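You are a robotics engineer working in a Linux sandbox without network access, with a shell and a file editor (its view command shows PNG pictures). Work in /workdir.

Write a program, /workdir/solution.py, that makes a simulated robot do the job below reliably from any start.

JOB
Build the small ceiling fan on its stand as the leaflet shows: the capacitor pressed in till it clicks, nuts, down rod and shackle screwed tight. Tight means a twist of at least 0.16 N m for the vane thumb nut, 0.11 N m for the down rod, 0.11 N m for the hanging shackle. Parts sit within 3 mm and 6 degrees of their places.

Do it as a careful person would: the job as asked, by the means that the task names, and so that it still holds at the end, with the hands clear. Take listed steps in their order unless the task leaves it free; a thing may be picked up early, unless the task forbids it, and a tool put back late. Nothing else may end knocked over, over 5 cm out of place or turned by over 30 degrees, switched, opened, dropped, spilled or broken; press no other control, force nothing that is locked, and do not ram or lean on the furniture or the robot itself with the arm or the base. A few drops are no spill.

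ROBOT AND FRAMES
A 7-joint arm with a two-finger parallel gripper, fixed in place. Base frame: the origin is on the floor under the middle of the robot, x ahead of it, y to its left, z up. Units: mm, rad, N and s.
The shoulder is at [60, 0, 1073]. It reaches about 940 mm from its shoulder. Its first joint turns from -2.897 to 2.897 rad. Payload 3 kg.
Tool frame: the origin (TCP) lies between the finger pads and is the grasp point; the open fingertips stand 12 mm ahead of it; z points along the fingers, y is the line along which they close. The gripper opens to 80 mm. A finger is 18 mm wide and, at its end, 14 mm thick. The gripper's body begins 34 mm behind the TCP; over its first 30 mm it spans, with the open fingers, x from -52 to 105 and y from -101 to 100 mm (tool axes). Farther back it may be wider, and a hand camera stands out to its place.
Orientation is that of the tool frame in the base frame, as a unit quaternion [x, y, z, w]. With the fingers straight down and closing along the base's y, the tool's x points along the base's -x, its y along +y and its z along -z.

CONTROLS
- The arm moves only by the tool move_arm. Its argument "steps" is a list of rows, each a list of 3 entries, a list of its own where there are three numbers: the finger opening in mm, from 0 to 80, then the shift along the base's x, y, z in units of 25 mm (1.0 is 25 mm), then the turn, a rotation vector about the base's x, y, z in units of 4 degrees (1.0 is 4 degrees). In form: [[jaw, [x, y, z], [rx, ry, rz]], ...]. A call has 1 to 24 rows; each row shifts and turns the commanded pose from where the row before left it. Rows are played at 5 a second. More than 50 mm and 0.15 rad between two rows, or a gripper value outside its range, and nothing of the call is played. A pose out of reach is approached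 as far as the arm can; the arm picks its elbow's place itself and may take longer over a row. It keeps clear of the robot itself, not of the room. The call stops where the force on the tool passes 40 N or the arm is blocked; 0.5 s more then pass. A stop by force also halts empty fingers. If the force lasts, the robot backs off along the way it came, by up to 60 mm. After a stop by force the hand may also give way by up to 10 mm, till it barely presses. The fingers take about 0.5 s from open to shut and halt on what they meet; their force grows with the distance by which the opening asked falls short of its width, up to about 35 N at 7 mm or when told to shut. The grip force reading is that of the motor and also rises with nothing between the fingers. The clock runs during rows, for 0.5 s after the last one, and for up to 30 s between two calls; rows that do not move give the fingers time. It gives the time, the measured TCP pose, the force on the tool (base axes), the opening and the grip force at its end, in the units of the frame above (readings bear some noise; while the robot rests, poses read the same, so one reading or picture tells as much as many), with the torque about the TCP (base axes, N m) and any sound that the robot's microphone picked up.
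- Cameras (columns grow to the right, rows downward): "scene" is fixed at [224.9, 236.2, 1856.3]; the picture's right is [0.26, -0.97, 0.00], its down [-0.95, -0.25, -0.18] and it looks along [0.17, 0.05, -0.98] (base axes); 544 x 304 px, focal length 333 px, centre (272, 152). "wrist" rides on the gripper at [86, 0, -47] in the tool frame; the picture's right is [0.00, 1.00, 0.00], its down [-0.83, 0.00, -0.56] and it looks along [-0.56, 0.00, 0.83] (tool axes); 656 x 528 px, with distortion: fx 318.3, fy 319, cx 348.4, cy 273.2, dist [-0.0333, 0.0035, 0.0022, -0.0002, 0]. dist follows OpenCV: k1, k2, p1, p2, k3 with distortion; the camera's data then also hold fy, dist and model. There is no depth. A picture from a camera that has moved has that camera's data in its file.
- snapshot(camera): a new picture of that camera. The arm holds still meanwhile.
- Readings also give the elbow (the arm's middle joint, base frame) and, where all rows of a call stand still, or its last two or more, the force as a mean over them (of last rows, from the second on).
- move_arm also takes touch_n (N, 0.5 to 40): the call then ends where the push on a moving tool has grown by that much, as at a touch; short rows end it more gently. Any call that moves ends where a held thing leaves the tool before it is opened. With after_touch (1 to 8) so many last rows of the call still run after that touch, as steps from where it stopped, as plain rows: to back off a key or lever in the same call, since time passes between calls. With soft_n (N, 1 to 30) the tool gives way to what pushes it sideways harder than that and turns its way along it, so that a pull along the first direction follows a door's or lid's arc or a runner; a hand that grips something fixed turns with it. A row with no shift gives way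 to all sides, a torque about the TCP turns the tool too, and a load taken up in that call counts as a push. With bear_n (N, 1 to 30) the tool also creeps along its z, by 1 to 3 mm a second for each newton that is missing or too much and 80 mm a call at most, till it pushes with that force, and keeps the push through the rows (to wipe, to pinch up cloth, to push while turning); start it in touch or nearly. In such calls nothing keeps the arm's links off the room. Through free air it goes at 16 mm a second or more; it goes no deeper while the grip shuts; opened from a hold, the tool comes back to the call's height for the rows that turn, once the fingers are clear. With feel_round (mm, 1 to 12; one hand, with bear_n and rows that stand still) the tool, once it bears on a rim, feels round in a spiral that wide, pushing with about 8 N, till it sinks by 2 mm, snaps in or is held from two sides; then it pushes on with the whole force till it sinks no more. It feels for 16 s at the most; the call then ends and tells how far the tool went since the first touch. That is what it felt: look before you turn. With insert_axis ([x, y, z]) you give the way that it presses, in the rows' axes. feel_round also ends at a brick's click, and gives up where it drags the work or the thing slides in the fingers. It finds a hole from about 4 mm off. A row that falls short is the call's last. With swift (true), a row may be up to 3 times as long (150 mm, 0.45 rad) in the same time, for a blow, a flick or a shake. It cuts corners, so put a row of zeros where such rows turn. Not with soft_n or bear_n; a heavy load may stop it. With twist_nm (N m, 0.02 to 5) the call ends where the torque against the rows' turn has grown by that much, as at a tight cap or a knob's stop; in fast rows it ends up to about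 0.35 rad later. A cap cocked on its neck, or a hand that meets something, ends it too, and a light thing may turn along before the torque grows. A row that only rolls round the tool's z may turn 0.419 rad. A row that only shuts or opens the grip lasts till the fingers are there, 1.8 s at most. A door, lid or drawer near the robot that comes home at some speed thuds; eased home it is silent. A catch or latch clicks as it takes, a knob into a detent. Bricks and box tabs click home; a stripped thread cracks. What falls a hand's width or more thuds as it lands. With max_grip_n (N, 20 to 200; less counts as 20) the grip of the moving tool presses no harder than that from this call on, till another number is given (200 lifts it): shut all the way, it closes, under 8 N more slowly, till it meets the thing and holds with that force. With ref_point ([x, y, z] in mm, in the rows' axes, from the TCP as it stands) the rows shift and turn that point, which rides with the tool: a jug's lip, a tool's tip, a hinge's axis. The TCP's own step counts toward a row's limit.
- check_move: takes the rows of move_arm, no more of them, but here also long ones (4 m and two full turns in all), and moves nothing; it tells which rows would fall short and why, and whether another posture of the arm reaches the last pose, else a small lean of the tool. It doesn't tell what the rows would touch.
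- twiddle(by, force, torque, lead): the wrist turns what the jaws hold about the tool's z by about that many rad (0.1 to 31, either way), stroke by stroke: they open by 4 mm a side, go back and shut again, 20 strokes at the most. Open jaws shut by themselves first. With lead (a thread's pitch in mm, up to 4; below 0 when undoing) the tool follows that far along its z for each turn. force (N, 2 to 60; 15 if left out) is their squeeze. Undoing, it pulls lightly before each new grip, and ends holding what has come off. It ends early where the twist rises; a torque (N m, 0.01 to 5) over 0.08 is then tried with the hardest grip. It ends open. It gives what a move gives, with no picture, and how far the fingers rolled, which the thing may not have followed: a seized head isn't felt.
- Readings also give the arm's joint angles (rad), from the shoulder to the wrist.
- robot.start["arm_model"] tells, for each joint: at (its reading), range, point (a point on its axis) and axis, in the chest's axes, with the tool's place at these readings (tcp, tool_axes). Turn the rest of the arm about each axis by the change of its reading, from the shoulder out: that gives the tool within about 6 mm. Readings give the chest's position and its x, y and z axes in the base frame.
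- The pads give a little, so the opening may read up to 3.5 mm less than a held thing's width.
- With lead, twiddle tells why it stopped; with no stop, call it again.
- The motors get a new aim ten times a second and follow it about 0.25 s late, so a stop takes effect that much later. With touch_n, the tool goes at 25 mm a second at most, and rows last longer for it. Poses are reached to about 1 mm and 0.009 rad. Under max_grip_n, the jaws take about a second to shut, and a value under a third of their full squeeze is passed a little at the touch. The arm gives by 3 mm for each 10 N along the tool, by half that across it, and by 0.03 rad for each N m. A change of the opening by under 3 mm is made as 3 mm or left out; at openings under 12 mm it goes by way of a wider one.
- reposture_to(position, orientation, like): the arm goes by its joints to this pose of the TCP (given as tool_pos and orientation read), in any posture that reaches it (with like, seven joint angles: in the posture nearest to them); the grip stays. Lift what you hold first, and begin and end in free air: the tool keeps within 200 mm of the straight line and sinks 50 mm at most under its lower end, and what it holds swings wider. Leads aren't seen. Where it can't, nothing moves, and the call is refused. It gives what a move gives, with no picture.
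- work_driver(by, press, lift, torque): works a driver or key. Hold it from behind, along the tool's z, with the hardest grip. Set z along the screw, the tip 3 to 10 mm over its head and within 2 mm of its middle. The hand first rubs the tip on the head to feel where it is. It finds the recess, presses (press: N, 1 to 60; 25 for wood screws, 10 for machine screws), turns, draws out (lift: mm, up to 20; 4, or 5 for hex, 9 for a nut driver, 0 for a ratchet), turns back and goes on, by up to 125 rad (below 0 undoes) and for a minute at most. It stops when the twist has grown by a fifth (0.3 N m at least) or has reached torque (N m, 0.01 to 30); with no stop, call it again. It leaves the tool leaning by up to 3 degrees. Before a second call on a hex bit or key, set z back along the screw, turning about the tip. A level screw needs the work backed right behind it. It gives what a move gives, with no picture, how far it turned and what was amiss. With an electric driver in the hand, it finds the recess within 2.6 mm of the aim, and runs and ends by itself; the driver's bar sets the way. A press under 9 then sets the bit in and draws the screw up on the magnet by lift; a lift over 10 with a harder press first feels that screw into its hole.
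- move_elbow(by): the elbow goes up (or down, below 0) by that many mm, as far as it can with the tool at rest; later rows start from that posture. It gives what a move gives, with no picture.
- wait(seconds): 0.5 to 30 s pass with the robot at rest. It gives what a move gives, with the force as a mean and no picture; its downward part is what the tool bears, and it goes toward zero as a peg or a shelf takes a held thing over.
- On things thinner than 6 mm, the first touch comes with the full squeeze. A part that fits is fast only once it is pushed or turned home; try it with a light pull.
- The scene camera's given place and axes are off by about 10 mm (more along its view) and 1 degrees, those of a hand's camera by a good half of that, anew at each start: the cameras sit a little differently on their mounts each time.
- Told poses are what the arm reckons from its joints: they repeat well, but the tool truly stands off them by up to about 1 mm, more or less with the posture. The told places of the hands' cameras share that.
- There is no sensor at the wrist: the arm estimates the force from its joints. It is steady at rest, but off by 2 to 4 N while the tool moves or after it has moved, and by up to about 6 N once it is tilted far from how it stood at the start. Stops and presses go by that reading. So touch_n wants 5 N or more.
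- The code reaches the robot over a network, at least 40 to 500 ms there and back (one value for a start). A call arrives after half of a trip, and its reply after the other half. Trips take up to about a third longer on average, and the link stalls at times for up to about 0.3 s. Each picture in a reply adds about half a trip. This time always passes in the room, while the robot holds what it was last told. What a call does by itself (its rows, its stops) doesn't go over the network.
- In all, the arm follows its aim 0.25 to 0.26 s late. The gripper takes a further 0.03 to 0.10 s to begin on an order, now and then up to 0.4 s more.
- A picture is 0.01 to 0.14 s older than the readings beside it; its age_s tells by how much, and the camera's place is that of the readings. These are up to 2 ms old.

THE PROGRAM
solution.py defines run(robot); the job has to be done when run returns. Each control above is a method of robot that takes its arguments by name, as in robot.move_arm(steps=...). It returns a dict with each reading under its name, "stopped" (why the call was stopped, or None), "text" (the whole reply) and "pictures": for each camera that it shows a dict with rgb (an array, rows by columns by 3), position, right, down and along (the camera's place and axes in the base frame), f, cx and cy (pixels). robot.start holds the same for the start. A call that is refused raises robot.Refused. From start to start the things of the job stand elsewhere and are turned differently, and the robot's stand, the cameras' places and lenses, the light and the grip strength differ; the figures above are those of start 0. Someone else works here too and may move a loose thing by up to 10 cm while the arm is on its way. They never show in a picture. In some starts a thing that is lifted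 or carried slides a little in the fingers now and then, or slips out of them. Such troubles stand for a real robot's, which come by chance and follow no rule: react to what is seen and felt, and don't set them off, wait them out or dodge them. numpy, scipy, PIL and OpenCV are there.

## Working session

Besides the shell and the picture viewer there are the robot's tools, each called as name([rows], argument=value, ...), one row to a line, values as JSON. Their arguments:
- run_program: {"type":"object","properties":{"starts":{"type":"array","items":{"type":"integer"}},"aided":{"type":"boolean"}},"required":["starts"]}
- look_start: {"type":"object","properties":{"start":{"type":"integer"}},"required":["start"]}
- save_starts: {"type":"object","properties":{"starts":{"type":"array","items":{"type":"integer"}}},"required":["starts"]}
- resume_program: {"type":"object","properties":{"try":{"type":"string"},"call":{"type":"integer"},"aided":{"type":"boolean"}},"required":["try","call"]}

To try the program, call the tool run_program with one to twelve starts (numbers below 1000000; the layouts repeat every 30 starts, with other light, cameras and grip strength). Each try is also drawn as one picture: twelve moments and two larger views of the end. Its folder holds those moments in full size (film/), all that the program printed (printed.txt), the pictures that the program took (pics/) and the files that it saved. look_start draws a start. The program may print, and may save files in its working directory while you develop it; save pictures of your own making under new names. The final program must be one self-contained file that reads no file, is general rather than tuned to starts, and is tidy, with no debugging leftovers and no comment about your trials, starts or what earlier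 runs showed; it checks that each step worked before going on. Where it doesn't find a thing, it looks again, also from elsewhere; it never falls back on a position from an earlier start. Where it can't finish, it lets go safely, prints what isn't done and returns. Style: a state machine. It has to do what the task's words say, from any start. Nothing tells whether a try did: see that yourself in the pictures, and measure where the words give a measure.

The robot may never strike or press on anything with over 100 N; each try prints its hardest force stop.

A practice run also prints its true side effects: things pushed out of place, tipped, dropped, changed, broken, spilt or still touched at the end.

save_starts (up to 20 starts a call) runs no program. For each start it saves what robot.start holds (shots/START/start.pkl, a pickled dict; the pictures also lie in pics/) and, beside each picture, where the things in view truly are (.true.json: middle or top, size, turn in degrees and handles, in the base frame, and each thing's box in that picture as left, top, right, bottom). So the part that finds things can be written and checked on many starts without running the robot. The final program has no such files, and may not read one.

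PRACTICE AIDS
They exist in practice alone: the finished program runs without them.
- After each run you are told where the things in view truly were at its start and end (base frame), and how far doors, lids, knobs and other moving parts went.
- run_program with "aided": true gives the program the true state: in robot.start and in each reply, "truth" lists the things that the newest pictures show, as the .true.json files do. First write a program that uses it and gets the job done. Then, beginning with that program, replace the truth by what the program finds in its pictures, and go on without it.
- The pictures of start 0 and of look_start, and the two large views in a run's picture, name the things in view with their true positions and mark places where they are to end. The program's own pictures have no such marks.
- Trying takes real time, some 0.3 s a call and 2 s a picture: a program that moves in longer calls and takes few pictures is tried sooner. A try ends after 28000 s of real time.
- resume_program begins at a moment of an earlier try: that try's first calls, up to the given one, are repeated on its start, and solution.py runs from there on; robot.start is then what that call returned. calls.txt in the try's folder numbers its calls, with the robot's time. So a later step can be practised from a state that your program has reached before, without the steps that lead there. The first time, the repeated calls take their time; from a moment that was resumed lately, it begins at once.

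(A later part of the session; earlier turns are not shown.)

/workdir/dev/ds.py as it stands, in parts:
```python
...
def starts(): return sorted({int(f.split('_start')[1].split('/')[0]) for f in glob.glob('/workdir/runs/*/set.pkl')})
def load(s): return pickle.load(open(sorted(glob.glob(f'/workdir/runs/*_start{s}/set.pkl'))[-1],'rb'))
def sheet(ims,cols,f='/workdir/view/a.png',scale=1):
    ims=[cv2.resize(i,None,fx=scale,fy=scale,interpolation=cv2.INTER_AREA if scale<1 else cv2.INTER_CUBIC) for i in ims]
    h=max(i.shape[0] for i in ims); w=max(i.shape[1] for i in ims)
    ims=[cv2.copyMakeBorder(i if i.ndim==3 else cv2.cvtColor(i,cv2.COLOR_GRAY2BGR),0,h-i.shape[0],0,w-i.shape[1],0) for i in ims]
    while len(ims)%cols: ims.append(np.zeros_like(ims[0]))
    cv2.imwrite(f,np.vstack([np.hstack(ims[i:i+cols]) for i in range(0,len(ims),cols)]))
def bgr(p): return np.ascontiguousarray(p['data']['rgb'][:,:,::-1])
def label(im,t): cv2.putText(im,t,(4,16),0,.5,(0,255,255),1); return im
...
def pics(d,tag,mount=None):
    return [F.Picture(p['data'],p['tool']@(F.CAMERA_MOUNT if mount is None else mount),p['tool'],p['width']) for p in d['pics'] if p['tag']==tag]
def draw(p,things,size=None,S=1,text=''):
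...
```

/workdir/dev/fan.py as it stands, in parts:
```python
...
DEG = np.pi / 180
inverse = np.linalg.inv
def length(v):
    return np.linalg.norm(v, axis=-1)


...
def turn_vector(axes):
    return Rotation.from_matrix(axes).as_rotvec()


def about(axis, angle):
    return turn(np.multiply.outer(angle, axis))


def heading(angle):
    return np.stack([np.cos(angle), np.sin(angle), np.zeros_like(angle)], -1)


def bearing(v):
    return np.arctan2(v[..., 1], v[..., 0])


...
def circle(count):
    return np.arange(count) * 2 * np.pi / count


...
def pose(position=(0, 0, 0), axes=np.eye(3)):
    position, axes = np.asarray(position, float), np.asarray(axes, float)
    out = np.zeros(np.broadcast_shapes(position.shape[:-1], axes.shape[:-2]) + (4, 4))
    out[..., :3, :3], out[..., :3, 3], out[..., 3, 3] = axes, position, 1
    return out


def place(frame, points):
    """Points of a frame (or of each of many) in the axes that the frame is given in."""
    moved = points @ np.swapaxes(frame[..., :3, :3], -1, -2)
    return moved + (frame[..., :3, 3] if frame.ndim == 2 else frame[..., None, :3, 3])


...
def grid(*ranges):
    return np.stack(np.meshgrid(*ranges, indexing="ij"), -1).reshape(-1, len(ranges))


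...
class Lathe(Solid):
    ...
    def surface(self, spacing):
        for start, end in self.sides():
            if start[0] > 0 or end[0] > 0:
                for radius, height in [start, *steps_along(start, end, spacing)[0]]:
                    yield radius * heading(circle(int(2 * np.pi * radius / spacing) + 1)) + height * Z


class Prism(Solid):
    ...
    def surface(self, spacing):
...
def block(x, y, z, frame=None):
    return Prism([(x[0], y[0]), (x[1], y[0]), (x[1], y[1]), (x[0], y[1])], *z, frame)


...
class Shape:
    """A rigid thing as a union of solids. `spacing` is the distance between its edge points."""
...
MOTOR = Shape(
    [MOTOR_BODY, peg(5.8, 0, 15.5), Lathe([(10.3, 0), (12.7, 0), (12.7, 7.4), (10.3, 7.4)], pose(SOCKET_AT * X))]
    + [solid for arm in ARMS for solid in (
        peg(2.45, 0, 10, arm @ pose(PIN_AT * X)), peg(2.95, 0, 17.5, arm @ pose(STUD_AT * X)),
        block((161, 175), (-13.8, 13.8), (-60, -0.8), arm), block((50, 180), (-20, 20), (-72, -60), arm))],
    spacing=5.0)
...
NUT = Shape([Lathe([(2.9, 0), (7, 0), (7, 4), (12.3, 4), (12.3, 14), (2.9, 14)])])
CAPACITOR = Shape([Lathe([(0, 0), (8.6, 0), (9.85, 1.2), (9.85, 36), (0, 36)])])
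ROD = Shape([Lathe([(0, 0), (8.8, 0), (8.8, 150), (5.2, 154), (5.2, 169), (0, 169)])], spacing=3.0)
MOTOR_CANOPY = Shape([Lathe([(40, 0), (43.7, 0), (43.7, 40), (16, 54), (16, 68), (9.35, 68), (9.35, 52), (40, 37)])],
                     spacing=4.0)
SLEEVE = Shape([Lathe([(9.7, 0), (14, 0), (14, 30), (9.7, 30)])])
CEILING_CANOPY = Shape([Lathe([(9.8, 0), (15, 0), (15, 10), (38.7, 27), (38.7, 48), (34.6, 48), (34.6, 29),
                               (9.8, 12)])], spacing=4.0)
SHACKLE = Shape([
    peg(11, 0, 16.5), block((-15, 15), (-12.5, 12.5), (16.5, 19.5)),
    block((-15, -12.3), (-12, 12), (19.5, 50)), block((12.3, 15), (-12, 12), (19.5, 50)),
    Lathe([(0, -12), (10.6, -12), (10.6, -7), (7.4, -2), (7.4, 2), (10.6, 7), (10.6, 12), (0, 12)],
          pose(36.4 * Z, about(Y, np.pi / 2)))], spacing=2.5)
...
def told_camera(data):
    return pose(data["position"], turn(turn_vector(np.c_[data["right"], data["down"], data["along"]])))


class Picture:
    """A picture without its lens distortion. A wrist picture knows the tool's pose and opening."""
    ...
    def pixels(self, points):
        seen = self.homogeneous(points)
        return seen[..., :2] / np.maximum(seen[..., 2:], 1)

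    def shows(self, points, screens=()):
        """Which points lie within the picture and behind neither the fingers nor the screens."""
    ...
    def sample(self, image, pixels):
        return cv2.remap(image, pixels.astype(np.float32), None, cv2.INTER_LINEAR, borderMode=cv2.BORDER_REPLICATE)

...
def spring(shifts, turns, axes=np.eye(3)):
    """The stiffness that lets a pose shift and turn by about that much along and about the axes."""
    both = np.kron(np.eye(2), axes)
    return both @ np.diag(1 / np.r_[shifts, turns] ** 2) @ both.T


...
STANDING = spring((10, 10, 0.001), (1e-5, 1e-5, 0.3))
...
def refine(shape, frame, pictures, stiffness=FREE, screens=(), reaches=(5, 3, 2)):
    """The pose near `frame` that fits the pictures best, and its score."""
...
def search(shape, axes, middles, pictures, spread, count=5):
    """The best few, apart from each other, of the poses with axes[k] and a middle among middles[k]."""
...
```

```bash
cd /workdir && cat dev/t3.py dev/t4.py dev/t1.py; cat explib.py; head -60 survey.txt; cat start0/pics/000_scene.json; ls shots/0 shots/0/pics
```

```text
from ds import *
from fan import *
import time,sys
cal=pickle.load(open('cal.pkl','rb')); ims=[]; gt={}
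SH={'vane thumb nut':NUT,'capacitor':CAPACITOR,'rod sleeve':SLEEVE,'hanging shackle':SHACKLE,'down rod':ROD,'motor canopy':MOTOR_CANOPY,'ceiling canopy':CEILING_CANOPY}
A1=turn(swing(Z,sphere(190))); A2=(turn(swing(Z,sphere(130)))[:,None]@about(Z,circle(8)/2)).reshape(-1,3,3)
for s in starts():
    d=load(s); P=pics(d,'parts',cal[s][0]); gt[s]=[]; seen=[]
    for t in d['truth']:
        if t['name'] not in SH or any(length(np.subtract(t['centre'],c))<5 for c in seen): continue
        seen.append(t['centre']); sh=SH[t['name']]; A=A2 if sh is SHACKLE else A1; t0=time.time()
        if sh is ROD: A=A[:1]
        drop=-((sh.surface(4.)-sh.middle)@A[:,2].T).min(0)
        g=grid(np.arange(-8,9,2.)+t['centre'][0]+1,np.arange(-8,9,2.)+t['centre'][1]-1,np.array([740,748.]))
        c=search(sh,A,g+drop[:,None,None]*Z,P,1.5,6); t1=time.time()
        r=[refine(sh,M,P,reaches=(4,3,2)) for M in c]; k=int(np.argmax([x[1] for x in r])); M,sc=r[k]
        C=[p for p in pics(d,t['name'],cal[s][0]) if length(p.pixels(np.array(t['centre']))-[348,234])<25]
        M2,sc2=refine(sh,M,P+C)
        e=place(M2,sh.middle)-t['centre']; dt=tilt(M2)/DEG-t['tilt']
        if length(e)>1.6 or abs(dt)>2.5 or k>1: print(s,t['name'][-8:],t['tilt'],'k',k,np.array([x[1] for x in r]),'%.2f'%sc2,e,'dt %.0f'%dt,'%.1fs %.1fs'%(t1-t0,time.time()-t1)); ims.append(draw((C+P)[0],[(sh,M2)],size=220,text=f"{s} {t['tilt']}"))
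        gt[s].append((t,M2,sc,sc2))
pickle.dump(gt,open('gt.pkl','wb')); sheet(ims,8)
for n in SH: print(n,np.percentile([x[2] for v in gt.values() for x in v if x[0]['name']==n],[0,25,50,100]))
from ds import *
from fan import *
cal=pickle.load(open('cal.pkl','rb')); gt=pickle.load(open('gt.pkl','rb'))
for s in (2,5,0):
    d=load(s); mount,M=cal[s]
    print(s,'offset',d['start']['pictures']['wrist']['f'],[ (p['tool']-p['told'])[:3,3].round(1).tolist() for p in d['pics'][3:13]],[p['data']['age_s'] for p in d['pics'][3:13]])
    P=pics(d,'motor',mount)+pics(d,'over',mount)[:2]+pics(d,'parts',mount)
    for p in P:
        m,sc=refine(MOTOR,M,[p],spring((5,5,5),(.1,.1,.1)),reaches=(6,4,3,2)); print('  %.2f'%sc,(m-M)[:3,3],turn_vector(m[:3,:3]@M[:3,:3].T)/DEG)
    M2,sc=calibrate(MOTOR,M,P); h=inverse(CAMERA_MOUNT)@inverse(P[0].tool)@P[0].camera; print(sc,h[:3,3],turn_vector(h[:3,:3])/DEG,(M2-d['motor'])[:2,3])
    h=inverse(CAMERA_MOUNT)@mount; print(sc,h[:3,3],turn_vector(h[:3,:3])/DEG)
from ds import *
from fan import *
import time
cal={}; ims=[]
for s in starts():
    d=load(s); P=pics(d,'motor'); t=time.time()
    M,sc=calibrate(MOTOR,d['motor']@pose((4,-3,0),about(Z,.03)),P); mount=inverse(P[0].tool)@P[0].camera; h=inverse(CAMERA_MOUNT)@mount
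    per=[refine(MOTOR,M,[p],STANDING) for p in P]
    Mf,_=refine(MOTOR,M,P)
    print(s,'%.2f %.1fs'%(sc,time.time()-t),(M-d['motor'])[:2,3],'he',h[:3,3],turn_vector(h[:3,:3])/DEG,'per',np.array([length((m-M)[:2,3]) for m,_ in per]),'dz %.2f'%(Mf[2,3]-812))
    cal[s]=(mount,M)
    if s in(0,28): ims+=[draw(p,[(MOTOR,M)]) for p in P[1::2]]
pickle.dump(cal,open('cal.pkl','wb')); sheet(ims,3)
import numpy as np, pickle, cv2, json
from scipy.spatial.transform import Rotation as Rot
CAM_P=np.array([86.,0,-47]); CAM_R=np.array([[0,1.,0],[-0.8271,0,-0.5621],[-0.5621,0,0.8271]]).T
def unit(v): v=np.asarray(v,float); return v/np.linalg.norm(v)
def down(yaw):
    a=np.radians(yaw); x=np.array([-np.cos(a),-np.sin(a),0]); z=np.array([0,0,-1.]); return np.c_[x,np.cross(z,x),z]
class Arm:
    def __init__(s,robot):
        s.r=robot; s.upd(robot.start); s.jaw=80; s.n=0
    def upd(s,o):
        s.o=o; s.p=np.array(o['tool_pos'],float); s.R=Rot.from_quat(o['orientation']).as_matrix(); return o
    def rows(s,p,R,jaw,step=45,ang=0.14):
        d=np.asarray(p,float)-s.p; w=Rot.from_matrix(R@s.R.T).as_rotvec()
        n=int(max(1,np.ceil(np.linalg.norm(d)/step),np.ceil(np.linalg.norm(w)/ang)))
        return [[float(jaw),(d/n/25).tolist(),(np.degrees(w)/n/4).tolist()] for _ in range(n)]
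    def go(s,p,R=None,jaw=None,step=45,ang=0.14,**k):
        if R is None: R=s.R
        if jaw is not None: s.jaw=jaw
        rows=s.rows(p,R,s.jaw,step,ang)
        for i in range(0,len(rows),24):
            o=s.upd(s.r.move_arm(steps=rows[i:i+24],**k))
            if o['stopped']: print('STOPPED',o['stopped']); break
        return o
    def look(s,target,direction,dist,up=(0,0,1)):
        a=unit(direction); r=unit(np.cross(a,up)); d=np.cross(a,r)
        R=np.c_[r,d,a]@CAM_R.T
        p=np.asarray(target,float)-a*dist-R@CAM_P
        return p,R
    def snap(s,name,cam='wrist'):
        o=s.r.snapshot(camera=cam); 
        pickle.dump({k:v for k,v in o.items()},open(name+'.pkl','wb'))
        cv2.imwrite(name+'.png',o['pictures'][cam]['rgb'][:,:,::-1]); return o
np.set_printoptions(precision=2,suppress=True,linewidth=200)
def rv(w): return Rot.from_rotvec(w).as_matrix()
def lean(yaw,deg):
    R=down(yaw); return rv(R[:,1]*np.radians(deg))@R
def brief(o):
    return ' | '.join(l for l in o['text'].split('\n') if not l.startswith(('chest','elbow','joints allow','joint angles')))
def tr(o,name): return [(t['centre'],t['yaw'],t['tilt']) for t in o['truth'] if name in t['name']]
class Arm2(Arm):
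    def travel(s,p,R,z=930):
        z=max(z,p[2],s.p[2])
        if z>s.p[2]+1: s.go([*s.p[:2],z])
        s.go([*p[:2],z],R); return s.go(p,R)
    def grip(s,j,**k):
        s.jaw=j; return s.upd(s.r.move_arm(steps=[[j,[0,0,0],[0,0,0]]]*2,**k))
    def rel(s,d,**k): return s.go(s.p+np.array(d,float),s.R,**k)
    def still(s,n=2,**k): return s.upd(s.r.move_arm(steps=[[s.jaw,[0,0,0],[0,0,0]]]*n,**k))
Z=np.array([0,0,1.])
def hd(d): return np.array([np.cos(np.radians(d)),np.sin(np.radians(d)),0])
def fr(x,z): x=unit(x); z=unit(z); return np.c_[x,np.cross(z,x),z]
def pick(a,g,R,jaw,z=900,lift=40):
    a.jaw=jaw; a.travel(g-R[:,2]*30,R,z=z); a.go(g-R[:,2]*6,R); o=a.go(g,R); print('at',g,brief(o)); print(brief(a.grip(0))); a.rel([0,0,lift])
== 0 [417.9, -104.9, 1101.2] [0.1, 0.1, 1073.0] [ 224.9  236.2 1856.3] 333.4 318.3
   capacitor [486, 80, 758] [20, 20, 36] yaw 50.0 tilt 90 [746.0, 770.0] 
   ceiling canopy [583, -10, 772] [78, 78, 48] yaw 120.0 tilt 0 [748.0, 796.0] 
   down rod [724, 130, 832] [18, 18, 169] yaw -45.0 tilt 0 [748.0, 917.0] 
   fan motor [448, 420, 785] [332, 287, 90] yaw -45.0 tilt 0 [740.0, 830.0] 
   fan vane [110, 645, 766] [214, 56, 12] yaw 45.0 tilt 0 [760.0, 772.0] 
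   fan vane [170, 585, 766] [214, 56, 12] yaw 45.0 tilt 0 [760.0, 772.0] 
   fan vane [230, 524, 766] [214, 56, 12] yaw 45.0 tilt 0 [760.0, 772.0] 
   hanging shackle [756, 95, 759] [30, 26, 50] yaw -23.0 tilt 96 [740.0, 779.0] 
   motor canopy [688, 211, 782] [87, 87, 68] yaw -137.0 tilt 0 [748.0, 816.0] 
   rod sleeve [453, 109, 763] [28, 28, 30] yaw -55.0 tilt 0 [748.0, 778.0] 
   vane thumb nut [508, 176, 755] [25, 25, 14] yaw -45.0 tilt 0 [748.0, 762.0] 
   vane thumb nut [622, 105, 755] [25, 25, 14] yaw 60.0 tilt 0 [748.0, 762.0] 
   vane thumb nut [631, 289, 751] [25, 25, 14] yaw -168.0 tilt 51 [734.0, 768.0] 
== 1 [135.6, 521.9, 1032.0] [-0.1, -0.1, 1072.9] [ 250.3  163.6 1861.3] 340.5 318.3
   capacitor [412, 163, 750] [20, 20, 36] yaw 148.0 tilt 90 [739.0, 761.0] 
   ceiling canopy [547, 21, 772] [78, 78, 48] yaw -44.0 tilt 0 [748.0, 796.0] 
   down rod [724, 130, 832] [18, 18, 169] yaw -45.0 tilt 0 [748.0, 917.0] 
   fan motor [442, 416, 785] [332, 287, 90] yaw -43.0 tilt 0 [740.0, 830.0] 
   fan vane [81, 629, 766] [214, 56, 12] yaw 49.0 tilt 0 [760.0, 772.0] 
   fan vane [145, 573, 766] [214, 56, 12] yaw 49.0 tilt 0 [760.0, 772.0] 
   fan vane [209, 517, 766] [214, 56, 12] yaw 49.0 tilt 0 [760.0, 772.0] 
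   hanging shackle [660, 103, 761] [30, 26, 50] yaw -29.0 tilt 90 [748.0, 774.0] 
   motor canopy [668, 239, 782] [87, 87, 68] yaw -7.0 tilt 0 [748.0, 816.0] 
   parts board [143, 571, 750] [250, 250, 20] yaw -41.0 tilt 0 [740.0, 760.0] 
   rod sleeve [576, 120, 763] [28, 28, 30] yaw -96.0 tilt 0 [748.0, 778.0] 
   sewing kit [95, 781, 748] [60, 36, 16] yaw -40.0 tilt 0 [740.0, 756.0] 
   shower cap pack [10, 696, 749] [58, 40, 18] yaw -51.0 tilt 0 [740.0, 758.0] 
   vane thumb nut [497, 127, 755] [25, 25, 14] yaw 36.0 tilt 0 [748.0, 762.0] 
   vane thumb nut [530, 161, 755] [25, 25, 14] yaw 37.0 tilt 0 [748.0, 762.0] 
   vane thumb nut [571, 202, 755] [25, 25, 14] yaw -179.0 tilt 0 [748.0, 762.0] 
== 2 [477.2, -10.1, 1067.8] [-0.1, -0.1, 1073.0] [ 202.3  200.2 1817. ] 367.8 318.3
   capacitor [801, -2, 756] [20, 20, 36] yaw -47.0 tilt 113 [739.0, 772.0] 
   ceiling canopy [709, 11, 772] [78, 78, 48] yaw -140.0 tilt 0 [748.0, 796.0] 
   down rod [866, 130, 832] [18, 18, 169] yaw -45.0 tilt 0 [748.0, 917.0] 
   fan motor [568, 391, 785] [332, 287, 90] yaw 35.0 tilt 0 [740.0, 830.0] 
   fan vane [212, 628, 766] [214, 56, 12] yaw 47.0 tilt 0 [760.0, 772.0] 
   fan vane [274, 569, 766] [214, 56, 12] yaw 47.0 tilt 0 [760.0, 772.0] 
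   fan vane [335, 511, 766] [214, 56, 12] yaw 47.0 tilt 0 [760.0, 772.0] 
   hanging shackle [823, 81, 773] [30, 26, 50] yaw -45.0 tilt 0 [748.0, 798.0] 
   motor canopy [763, 148, 782] [87, 87, 68] yaw -156.0 tilt 0 [748.0, 816.0] 
   parts board [745, 130, 750] [250, 250, 20] yaw -45.0 tilt 0 [740.0, 760.0] 
   rod sleeve [612, 67, 759] [28, 28, 30] yaw 58.0 tilt 21 [739.0, 779.0] 
   vane thumb nut [673, 180, 755] [25, 25, 14] yaw -135.0 tilt 0 [748.0, 762.0] 
   vane thumb nut [750, 262, 755] [25, 25, 14] yaw -7.0 tilt 0 [748.0, 762.0] 
   vane thumb nut [812, 236, 755] [25, 25, 14] yaw 148.0 tilt 0 [748.0, 762.0] 
== 3 [477.0, 26.3, 1063.3] [-0.1, -0.1, 1073.2] [ 351.8   53.7 1855.4] 301.9 318.3
   capacitor [522, -407, 758] [20, 20, 36] yaw -130.0 tilt 90 [746.0, 770.0] 
   ceiling canopy [514, -561, 772] [78, 78, 48] yaw 94.0 tilt 0 [748.0, 796.0] 
   down rod [674, -520, 832] [18, 18, 169] yaw -88.0 tilt 0 [748.0, 917.0] 
   fan motor [631, -120, 785] [332, 287, 90] yaw -92.0 tilt 0 [740.0, 830.0] 
   fan vane [573, 282, 766] [214, 56, 12] yaw 3.0 tilt 0 [760.0, 772.0] 
   fan vane [578, 197, 766] [214, 56, 12] yaw 3.0 tilt 0 [760.0, 772.0] 
   fan vane [582, 112, 766] [214, 56, 12] yaw 3.0 tilt 0 [760.0, 772.0] 
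   hanging shackle [728, -572, 757] [30, 26, 50] yaw -83.0 tilt 78 [737.0, 777.0] 
   motor canopy [658, -423, 782] [87, 87, 68] yaw -88.0 tilt 0 [748.0, 816.0] 
   parts board [575, 197, 750] [250, 250, 20] yaw -87.0 tilt 0 [740.0, 760.0] 
   rod sleeve [621, -529, 763] [28, 28, 30] yaw 166.0 tilt 0 [748.0, 778.0] 
   vane thumb nut [464, -344, 755] [25, 25, 14] yaw 59.0 tilt 0 [748.0, 762.0] 
   vane thumb nut [549, -338, 755] [25, 25, 14] yaw -88.0 tilt 0 [748.0, 762.0] 
{"position": [224.9, 236.2, 1856.3], "right": [0.2584, -0.966, 0.0], "down": [-0.9508, -0.2544, -0.1767], "along": [0.1707, 0.0457, -0.9843], "f": 333.4, "cx": 272.0, "cy": 152.0, "age_s": 0.087}shots/0:
pics
start.pkl

shots/0/pics:
000_scene.json
000_scene.png
000_scene.true.json
000_wrist.json
000_wrist.png
000_wrist.true.json
```

View /workdir/start0/pics/000_scene.png

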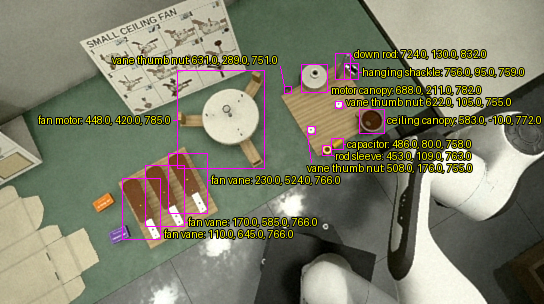

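```bash
cd /workdir/dev && cat > v3.py <<'E'
from ds import *
ims=[label(cv2.imread(f'/workdir/shots/{s}/pics/000_scene.png'),str(s)) for s in range(30)]
sheet(ims,5,scale=0.7)
d=load(5); 
ims=[label(bgr(p),p['tag']) for p in d['pics'][:15]]
sheet(ims,5,'/workdir/view/b.png',scale=0.58)
E
python v3.py
```

```text
(no output)
```

View /workdir/view/a.png

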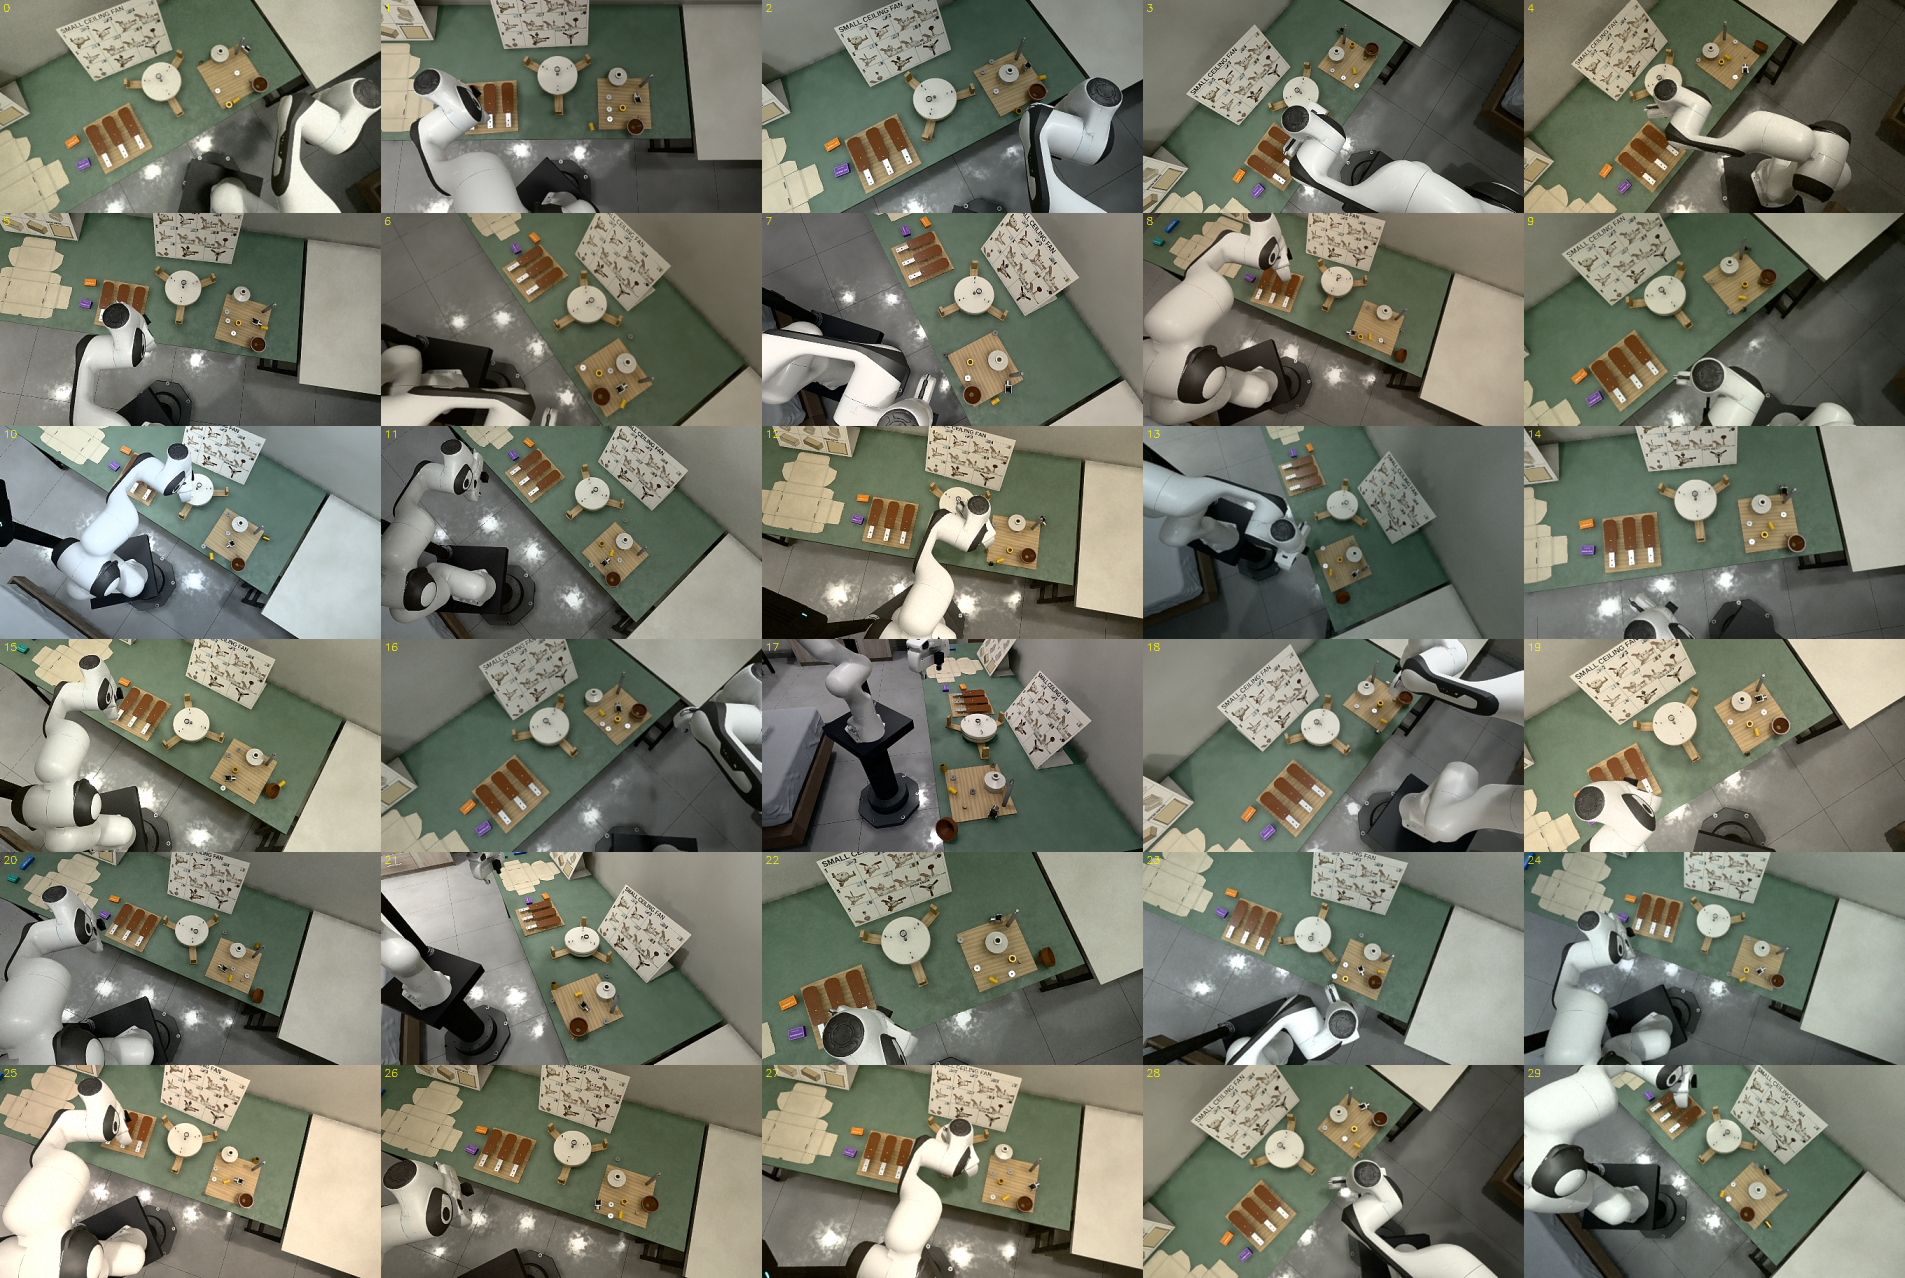

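View /workdir/view/b.png

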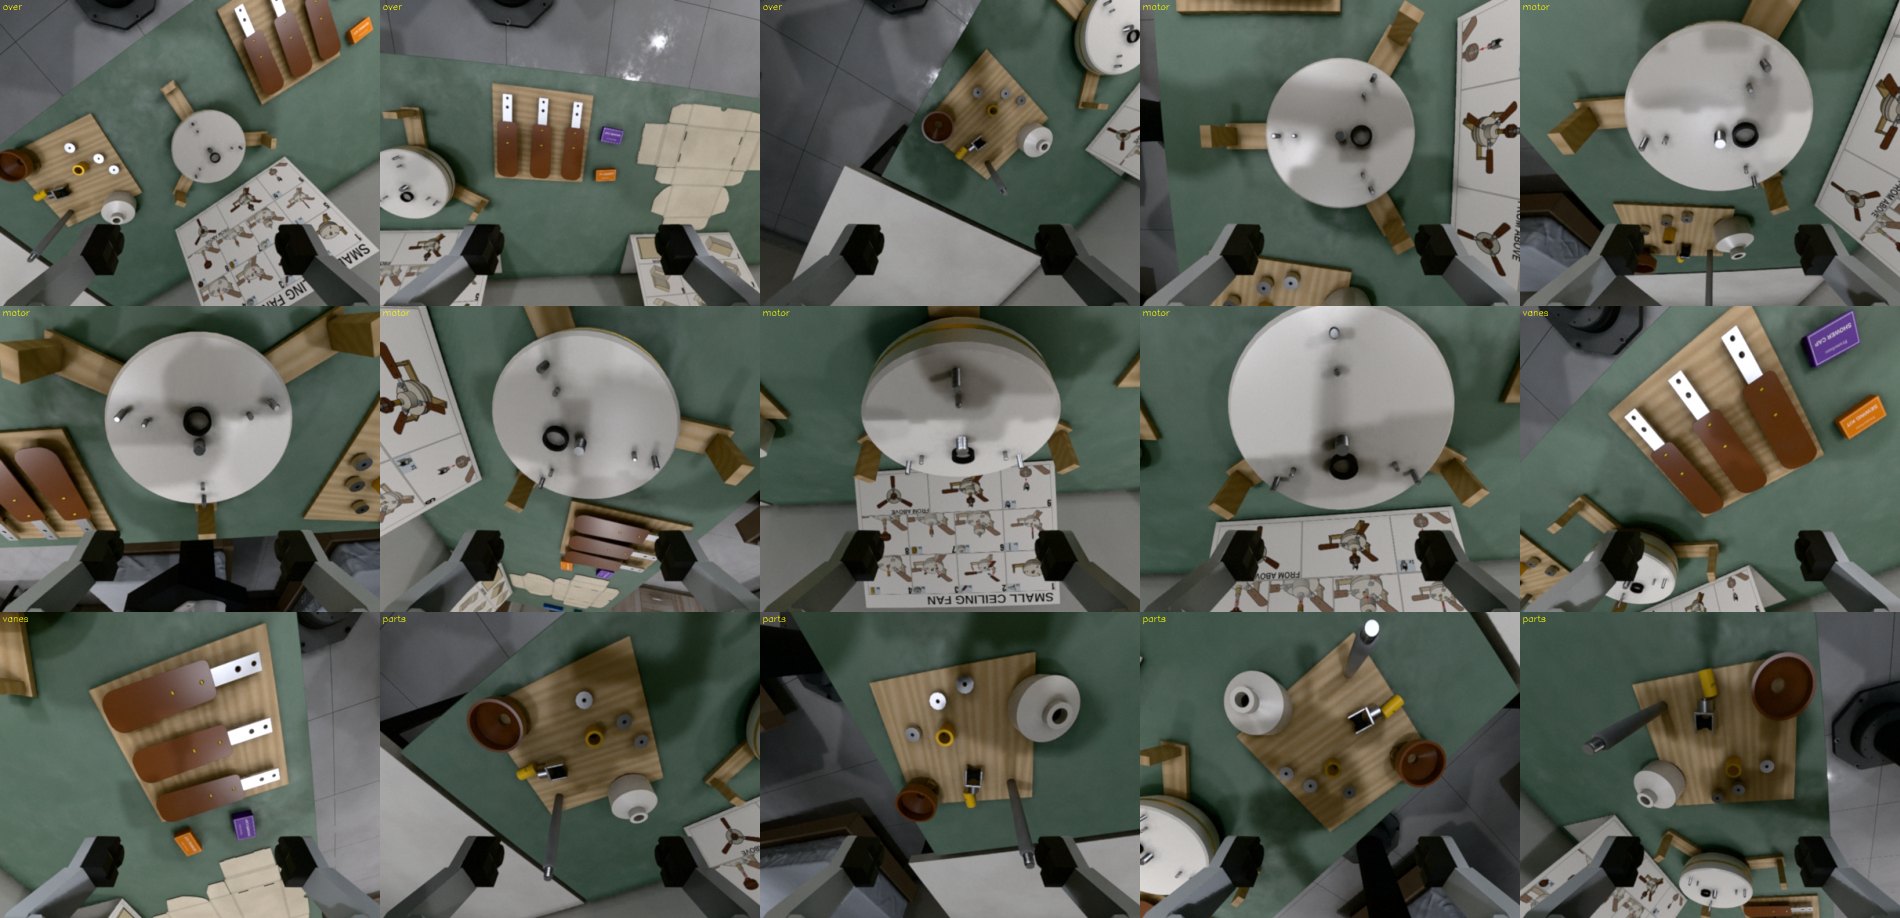

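```bash
cd /workdir/dev && grep -n "leaflet" ../survey.txt | head -20; cat > t5.py <<'E'
from ds import *
from fan import *
import time,json
for s in range(30):
    st=pickle.load(open(f'/workdir/shots/{s}/start.pkl','rb')); d=st['pictures']['scene']
    T=json.load(open(f'/workdir/shots/{s}/pics/000_scene.true.json')); T=T if isinstance(T,list) else T['things']
    m=[t for t in T if t['name']=='fan motor']
    p=Picture(d,told_camera(d)); t0=time.time(); res=[]
    A=about(Z,circle(20)/3)
    for c in grid(np.arange(-300,1000,200.),np.arange(-900,1000,200.)):
        g=c+grid(np.arange(-100,100,8.),np.arange(-100,100,8.)); g=np.c_[g,np.full(len(g),812.)]
        r=length(g[:,:2]-[60,0]); g=g[(r>300)&(r<950)&p.shows(g)]
        if not len(g): continue
        for M in search(MOTOR,A,g+(A@MOTOR.middle)[:,None],[p],5,1): res.append(refine(MOTOR,M,[p],STANDING,reaches=(3,2)))
    res.sort(key=lambda r:-r[1])
    O=np.array(m[0]['centre'])+36.3*heading((m[0]['yaw']+90)*DEG) if m else np.zeros(3)
    print(s,'%.1fs'%(time.time()-t0),[(round(sc,2),int(length(M[:2,3]-O[:2]))) for M,sc in res[:4]],bool(m))
E
python t5.py
```

```text
0 2.8s [(np.float64(0.82), 15), (np.float64(0.43), 224), (np.float64(0.4), 301), (np.float64(0.38), 306)] True
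1 2.3s [(np.float64(0.83), 20), (np.float64(0.54), 367), (np.float64(0.48), 337), (np.float64(0.44), 356)] True
2 2.0s [(np.float64(0.75), 36), (np.float64(0.67), 34), (np.float64(0.49), 309), (np.float64(0.45), 241)] True
3 2.3s [(np.float64(0.75), 24), (np.float64(0.5), 257), (np.float64(0.49), 116), (np.float64(0.46), 402)] True
4 2.3s [(np.float64(0.68), 25), (np.float64(0.55), 26), (np.float64(0.51), 233), (np.float64(0.44), 367)] True
5 2.1s [(np.float64(0.82), 18), (np.float64(0.82), 18), (np.float64(0.47), 366), (np.float64(0.45), 320)] True
6 2.1s [(np.float64(0.8), 9), (np.float64(0.41), 248), (np.float64(0.39), 259), (np.float64(0.39), 210)] True
7 2.2s [(np.float64(0.75), 10), (np.float64(0.54), 262), (np.float64(0.54), 618), (np.float64(0.46), 257)] True
8 2.3s [(np.float64(0.81), 12), (np.float64(0.81), 12), (np.float64(0.47), 258), (np.float64(0.44), 224)] True
9 2.0s [(np.float64(0.73), 4), (np.float64(0.73), 3), (np.float64(0.38), 374), (np.float64(0.38), 416)] True
10 2.5s [(np.float64(0.71), 33), (np.float64(0.53), 331), (np.float64(0.52), 365), (np.float64(0.5), 360)] True
11 2.1s [(np.float64(0.85), 25), (np.float64(0.47), 713), (np.float64(0.46), 411), (np.float64(0.45), 710)] True
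12 2.2s [(np.float64(0.56), 333), (np.float64(0.55), 345), (np.float64(0.51), 290), (np.float64(0.48), 320)] True
13 2.5s [(np.float64(0.82), 21), (np.float64(0.81), 21), (np.float64(0.46), 299), (np.float64(0.45), 203)] True
14 2.0s [(np.float64(0.81), 25), (np.float64(0.41), 352), (np.float64(0.37), 325), (np.float64(0.37), 207)] True
15 2.2s [(np.float64(0.79), 44), (np.float64(0.51), 342), (np.float64(0.47), 376), (np.float64(0.46), 377)] True
16 2.0s [(np.float64(0.71), 22), (np.float64(0.41), 359), (np.float64(0.38), 275), (np.float64(0.38), 215)] True
17 3.0s [(np.float64(0.79), 24), (np.float64(0.55), 396), (np.float64(0.52), 353), (np.float64(0.49), 177)] True
18 2.4s [(np.float64(0.81), 2), (np.float64(0.48), 328), (np.float64(0.41), 220), (np.float64(0.39), 21)] True
19 2.0s [(np.float64(0.84), 12), (np.float64(0.84), 12), (np.float64(0.5), 298), (np.float64(0.42), 242)] True
20 2.1s [(np.float64(0.77), 9), (np.float64(0.52), 317), (np.float64(0.5), 419), (np.float64(0.47), 322)] True
21 2.1s [(np.float64(0.86), 5), (np.float64(0.54), 16), (np.float64(0.51), 334), (np.float64(0.49), 181)] True
22 1.5s [(np.float64(0.83), 19), (np.float64(0.46), 441), (np.float64(0.45), 374), (np.float64(0.44), 213)] True
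23 2.1s [(np.float64(0.8), 20), (np.float64(0.51), 341), (np.float64(0.46), 324), (np.float64(0.45), 270)] True
24 2.2s [(np.float64(0.85), 16), (np.float64(0.43), 264), (np.float64(0.42), 587), (np.float64(0.42), 247)] True
25 2.4s [(np.float64(0.81), 25), (np.float64(0.5), 302), (np.float64(0.49), 293), (np.float64(0.48), 288)] True
26 2.2s [(np.float64(0.79), 13), (np.float64(0.45), 313), (np.float64(0.44), 862), (np.float64(0.43), 857)] True
27 2.4s [(np.float64(0.49), 210), (np.float64(0.48), 288), (np.float64(0.48), 199), (np.float64(0.38), 168)] True
28 2.0s [(np.float64(0.84), 16), (np.float64(0.46), 406), (np.float64(0.42), 374), (np.float64(0.37), 359)] True
29 2.1s [(np.float64(0.83), 14), (np.float64(0.45), 247), (np.float64(0.45), 321), (np.float64(0.44), 269)] True
```

```bash
cd /workdir/dev && grep -h leaflet ../runs/01[23]*/log.txt | head -5; cat > t6.py <<'E'
from ds import *
from fan import *
import time
cal=pickle.load(open('cal.pkl','rb')); ims=[]
def leaf(w=210,L=297,el=63):
    return Shape([block((0,L),(-w,w),(-1,0),pose(axes=about(Y,-el*DEG)))],spacing=8.)
for s in starts():
    d=load(s); mount,M=cal[s]; P=pics(d,'over',mount); Q=P+pics(d,'motor',mount)
    sh=leaf(); t0=time.time(); b=bearing(M[:3,3]-[60,0,0]); res=[]
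    A=about(Z,b+np.arange(-40,41,2)*DEG)
    for c in grid(np.array([150,300.]),np.array([-150,0,150.])):
        g=c+grid(np.arange(-75,75,6.),np.arange(-75,75,6.)); g=place(pose([*M[:2,3],740],about(Z,b)),np.c_[g,np.zeros(len(g))])
        for L in search(sh,A,g+(A@sh.middle)[:,None],P,5,1): res.append(refine(sh,L,P,STANDING,reaches=(8,5,3,2)))
    L,sc=max(res,key=lambda r:r[1]); L2,sc2=refine(sh,L,Q,spring((10,10,10),(.1,.1,.1)),reaches=(10,6,4,3,2))
    print(s,'%.1fs'%(time.time()-t0),np.array(sorted([r[1] for r in res])[::-1]),'%.2f'%sc2,place(inverse(L),M[:3,3]),'yaw %.1f'%(bearing(L[:,0])/DEG),(inverse(L)@L2)[:3,3],turn_vector((inverse(L)@L2)[:3,:3])/DEG)
    if s in(0,3,5,28): ims+=[draw(p,[(sh,L2)]) for p in (Q[0],Q[2],Q[7])]
sheet(ims,4,scale=.7)
E
python t6.py
```

```text
0 2.5s [0.82 0.82 0.45 0.44 0.33 0.31] 0.80 [-155.53  -95.42   72.  ] yaw 38.4 [-3.99  0.05  6.02] [ 0.11  3.1  -0.01]
1 2.5s [0.77 0.58 0.46 0.45 0.41 0.4 ] 0.66 [-171.97  -53.43   72.  ] yaw 47.2 [ 1.18 -1.54 -0.94] [-0.94  2.33 -0.29]
2 2.3s [0.84 0.53 0.49 0.49 0.43 0.37] 0.68 [-214.84  -27.7    72.  ] yaw 45.3 [ 0.14  6.36 -0.15] [-0.72  2.15 -0.57]
3 2.3s [0.8  0.56 0.3  0.28 0.19 0.17] 0.84 [-168.   -116.16   72.  ] yaw -1.5 [-3.1  -0.28  5.11] [-0.06  2.16 -0.17]
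4 2.3s [0.78 0.41 0.29 0.28 0.24 0.22] 0.79 [-150.1    -3.67   72.  ] yaw 47.7 [-2.77 -0.35  5.02] [-0.02  2.98 -0.5 ]
5 2.3s [0.73 0.52 0.48 0.39 0.32 0.28] 0.82 [-185.41   33.79   72.  ] yaw 46.9 [-1.96  0.02  3.96] [-0.04  2.24 -0.09]
6 2.3s [0.77 0.5  0.42 0.37 0.35 0.34] 0.78 [-153.41  -73.01   72.  ] yaw 48.1 [-2.67 -0.33  4.88] [-0.16  2.42 -0.21]
7 2.3s [0.81 0.69 0.56 0.33 0.31 0.3 ] 0.85 [-179.19  -15.57   72.  ] yaw 45.6 [-3.92  0.7   5.26] [0.05 2.13 0.2 ]
8 2.4s [0.66 0.59 0.56 0.41 0.34 0.31] 0.59 [-162.5   -51.57   72.  ] yaw 49.4 [ 10.28  -0.01 -14.74] [-0.11 -4.96 -0.  ]
9 2.5s [0.77 0.42 0.42 0.42 0.37 0.33] 0.79 [-154.3    -8.18   72.  ] yaw 46.7 [-3.45 -0.54  5.14] [-0.17  2.32 -0.2 ]
10 2.3s [0.74 0.61 0.53 0.52 0.36 0.33] 0.77 [-175.52   10.15   72.  ] yaw 52.6 [-8.96 -6.39 11.  ] [0.38 3.36 0.08]
28 1.7s [0.78 0.53 0.51 0.39 0.28 0.27] 0.67 [-143.1    30.98   72.  ] yaw 42.8 [-0.05  1.25  0.14] [0.63 2.79 0.46]
```

View /workdir/view/a.png

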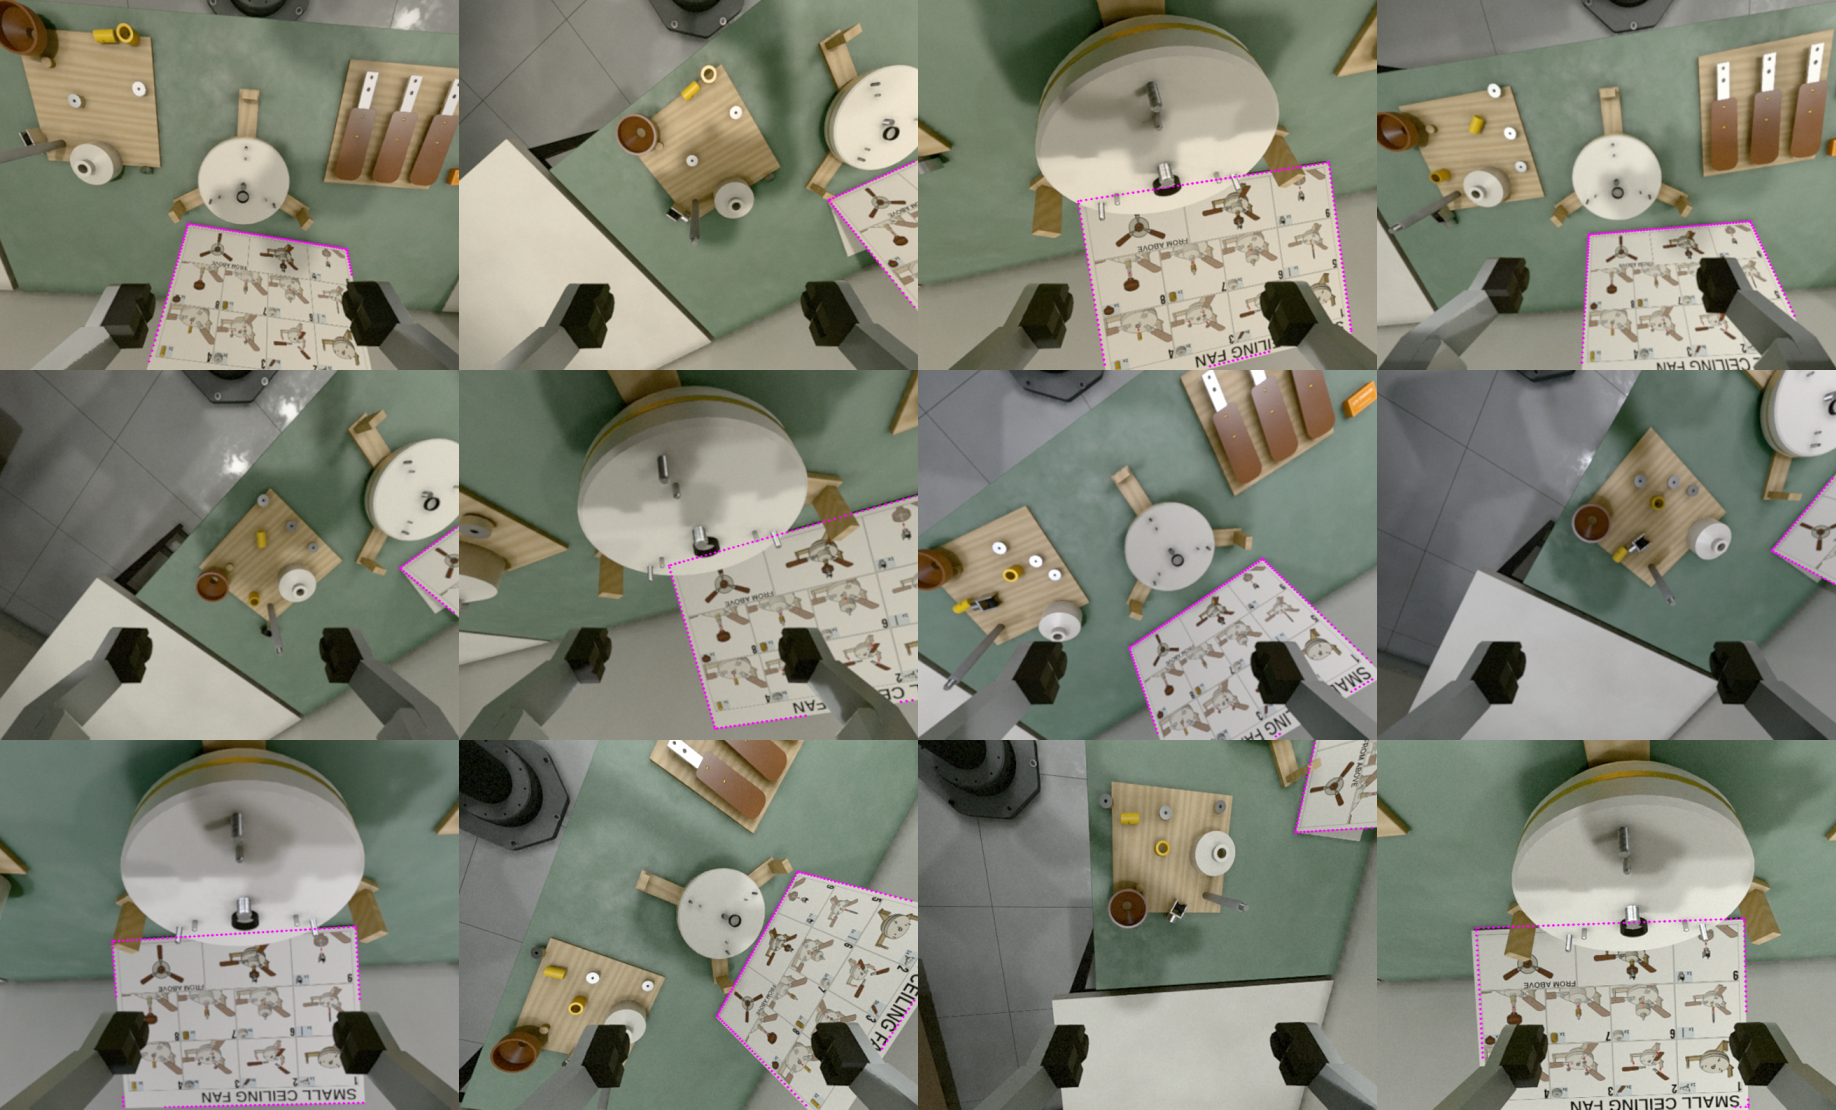

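```bash
cd /workdir/dev && cat > t7.py <<'E'
from ds import *
from fan import *
cal=pickle.load(open('cal.pkl','rb')); gt=pickle.load(open('gt.pkl','rb'))
SH={'vane thumb nut':NUT,'capacitor':CAPACITOR,'rod sleeve':SLEEVE,'hanging shackle':SHACKLE,'down rod':ROD,'motor canopy':MOTOR_CANOPY,'ceiling canopy':CEILING_CANOPY}
def col(pts,P):
    c=np.vstack([p.sample(p.rgb,p.pixels(pts[p.shows(pts)])[None])[0] for p in P if p.shows(pts).any()]); return np.median(np.log(c+4),0)
def chroma(l): return np.array([l[0]-l[1],l[1]-l[2],l.mean()])
R={}; ims=[]; ims2=[]
for s in starts():
    d=load(s); P=pics(d,'parts',cal[s][0]); M=cal[s][1]
    w=col(place(M,60*heading(circle(30))),pics(d,'motor',cal[s][0])); R.setdefault('white',[]).append(chroma(w))
    for t,F_,_,_ in gt[s]:
        sh=SH[t['name']]; pts=place(F_,sh.middle+.8*(sh.surface(4.)-sh.middle)); R.setdefault(t['name'],[]).append(chroma(col(pts,P)-w))
        C=[p for p in pics(d,t['name'],cal[s][0]) if length(p.pixels(np.array(t['centre']))-[348,234])<25]
        if sh in(SHACKLE,CAPACITOR):
            for p in C[:2]:
                u=p.pixels(place(F_,sh.middle)).astype(int); h=64 if sh is SHACKLE else 48; (ims if sh is SHACKLE else ims2).append(label(cv2.resize((255*(p.rgb[u[1]-h:u[1]+h,u[0]-h:u[0]+h,::-1]/255)**.7).astype('u1'),(4*h-16,)*2,interpolation=cv2.INTER_CUBIC),f"{s} {t['tilt']}"))
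        if sh is ROD:
            B=pose(F_[:3,3],about(Z,t['yaw']*DEG)); R.setdefault('wood',[]).append(chroma(col(place(B,grid(np.arange(-200,30,9.),np.arange(-200,30,9.),[0.])),P)-w))
            R.setdefault('table',[]).append(chroma(col(place(B,grid(np.arange(50,90,9.),np.arange(-200,30,9.),[-8.])),P)-w))
for k,v in R.items(): print(k.ljust(18),np.min(v,0),np.median(v,0),np.max(v,0))
sheet(ims,8); sheet(ims2,8,'/workdir/view/b.png')
E
python t7.py
```

```text
white              [-0.03  0.01  5.06] [0.03 0.08 5.13] [0.07 0.13 5.54]
motor canopy       [-0.01  0.01 -0.39] [-0.    0.02 -0.29] [ 0.01  0.03 -0.07]
rod sleeve         [ 0.1   2.05 -1.89] [ 0.35  2.2  -1.77] [ 0.38  2.37 -1.59]
ceiling canopy     [ 0.56  1.22 -2.15] [ 0.62  1.46 -1.98] [ 0.66  1.55 -1.88]
vane thumb nut     [-0.14 -0.04 -1.38] [-0.01  0.01 -0.73] [0.1  0.29 0.04]
capacitor          [ 0.19  2.02 -1.43] [ 0.2   2.35 -1.06] [ 0.22  2.57 -0.89]
down rod           [-0.03  0.   -1.25] [ 0.    0.09 -1.11] [ 0.05  0.17 -0.89]
wood               [ 0.12  0.22 -0.85] [ 0.15  0.36 -0.71] [ 0.17  0.42 -0.61]
table              [-0.25  0.07 -1.08] [-0.17  0.15 -0.84] [-0.04  0.23 -0.67]
hanging shackle    [-0.26  0.13 -2.64] [ 0.11  0.38 -1.62] [ 0.26  0.85 -1.05]
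```

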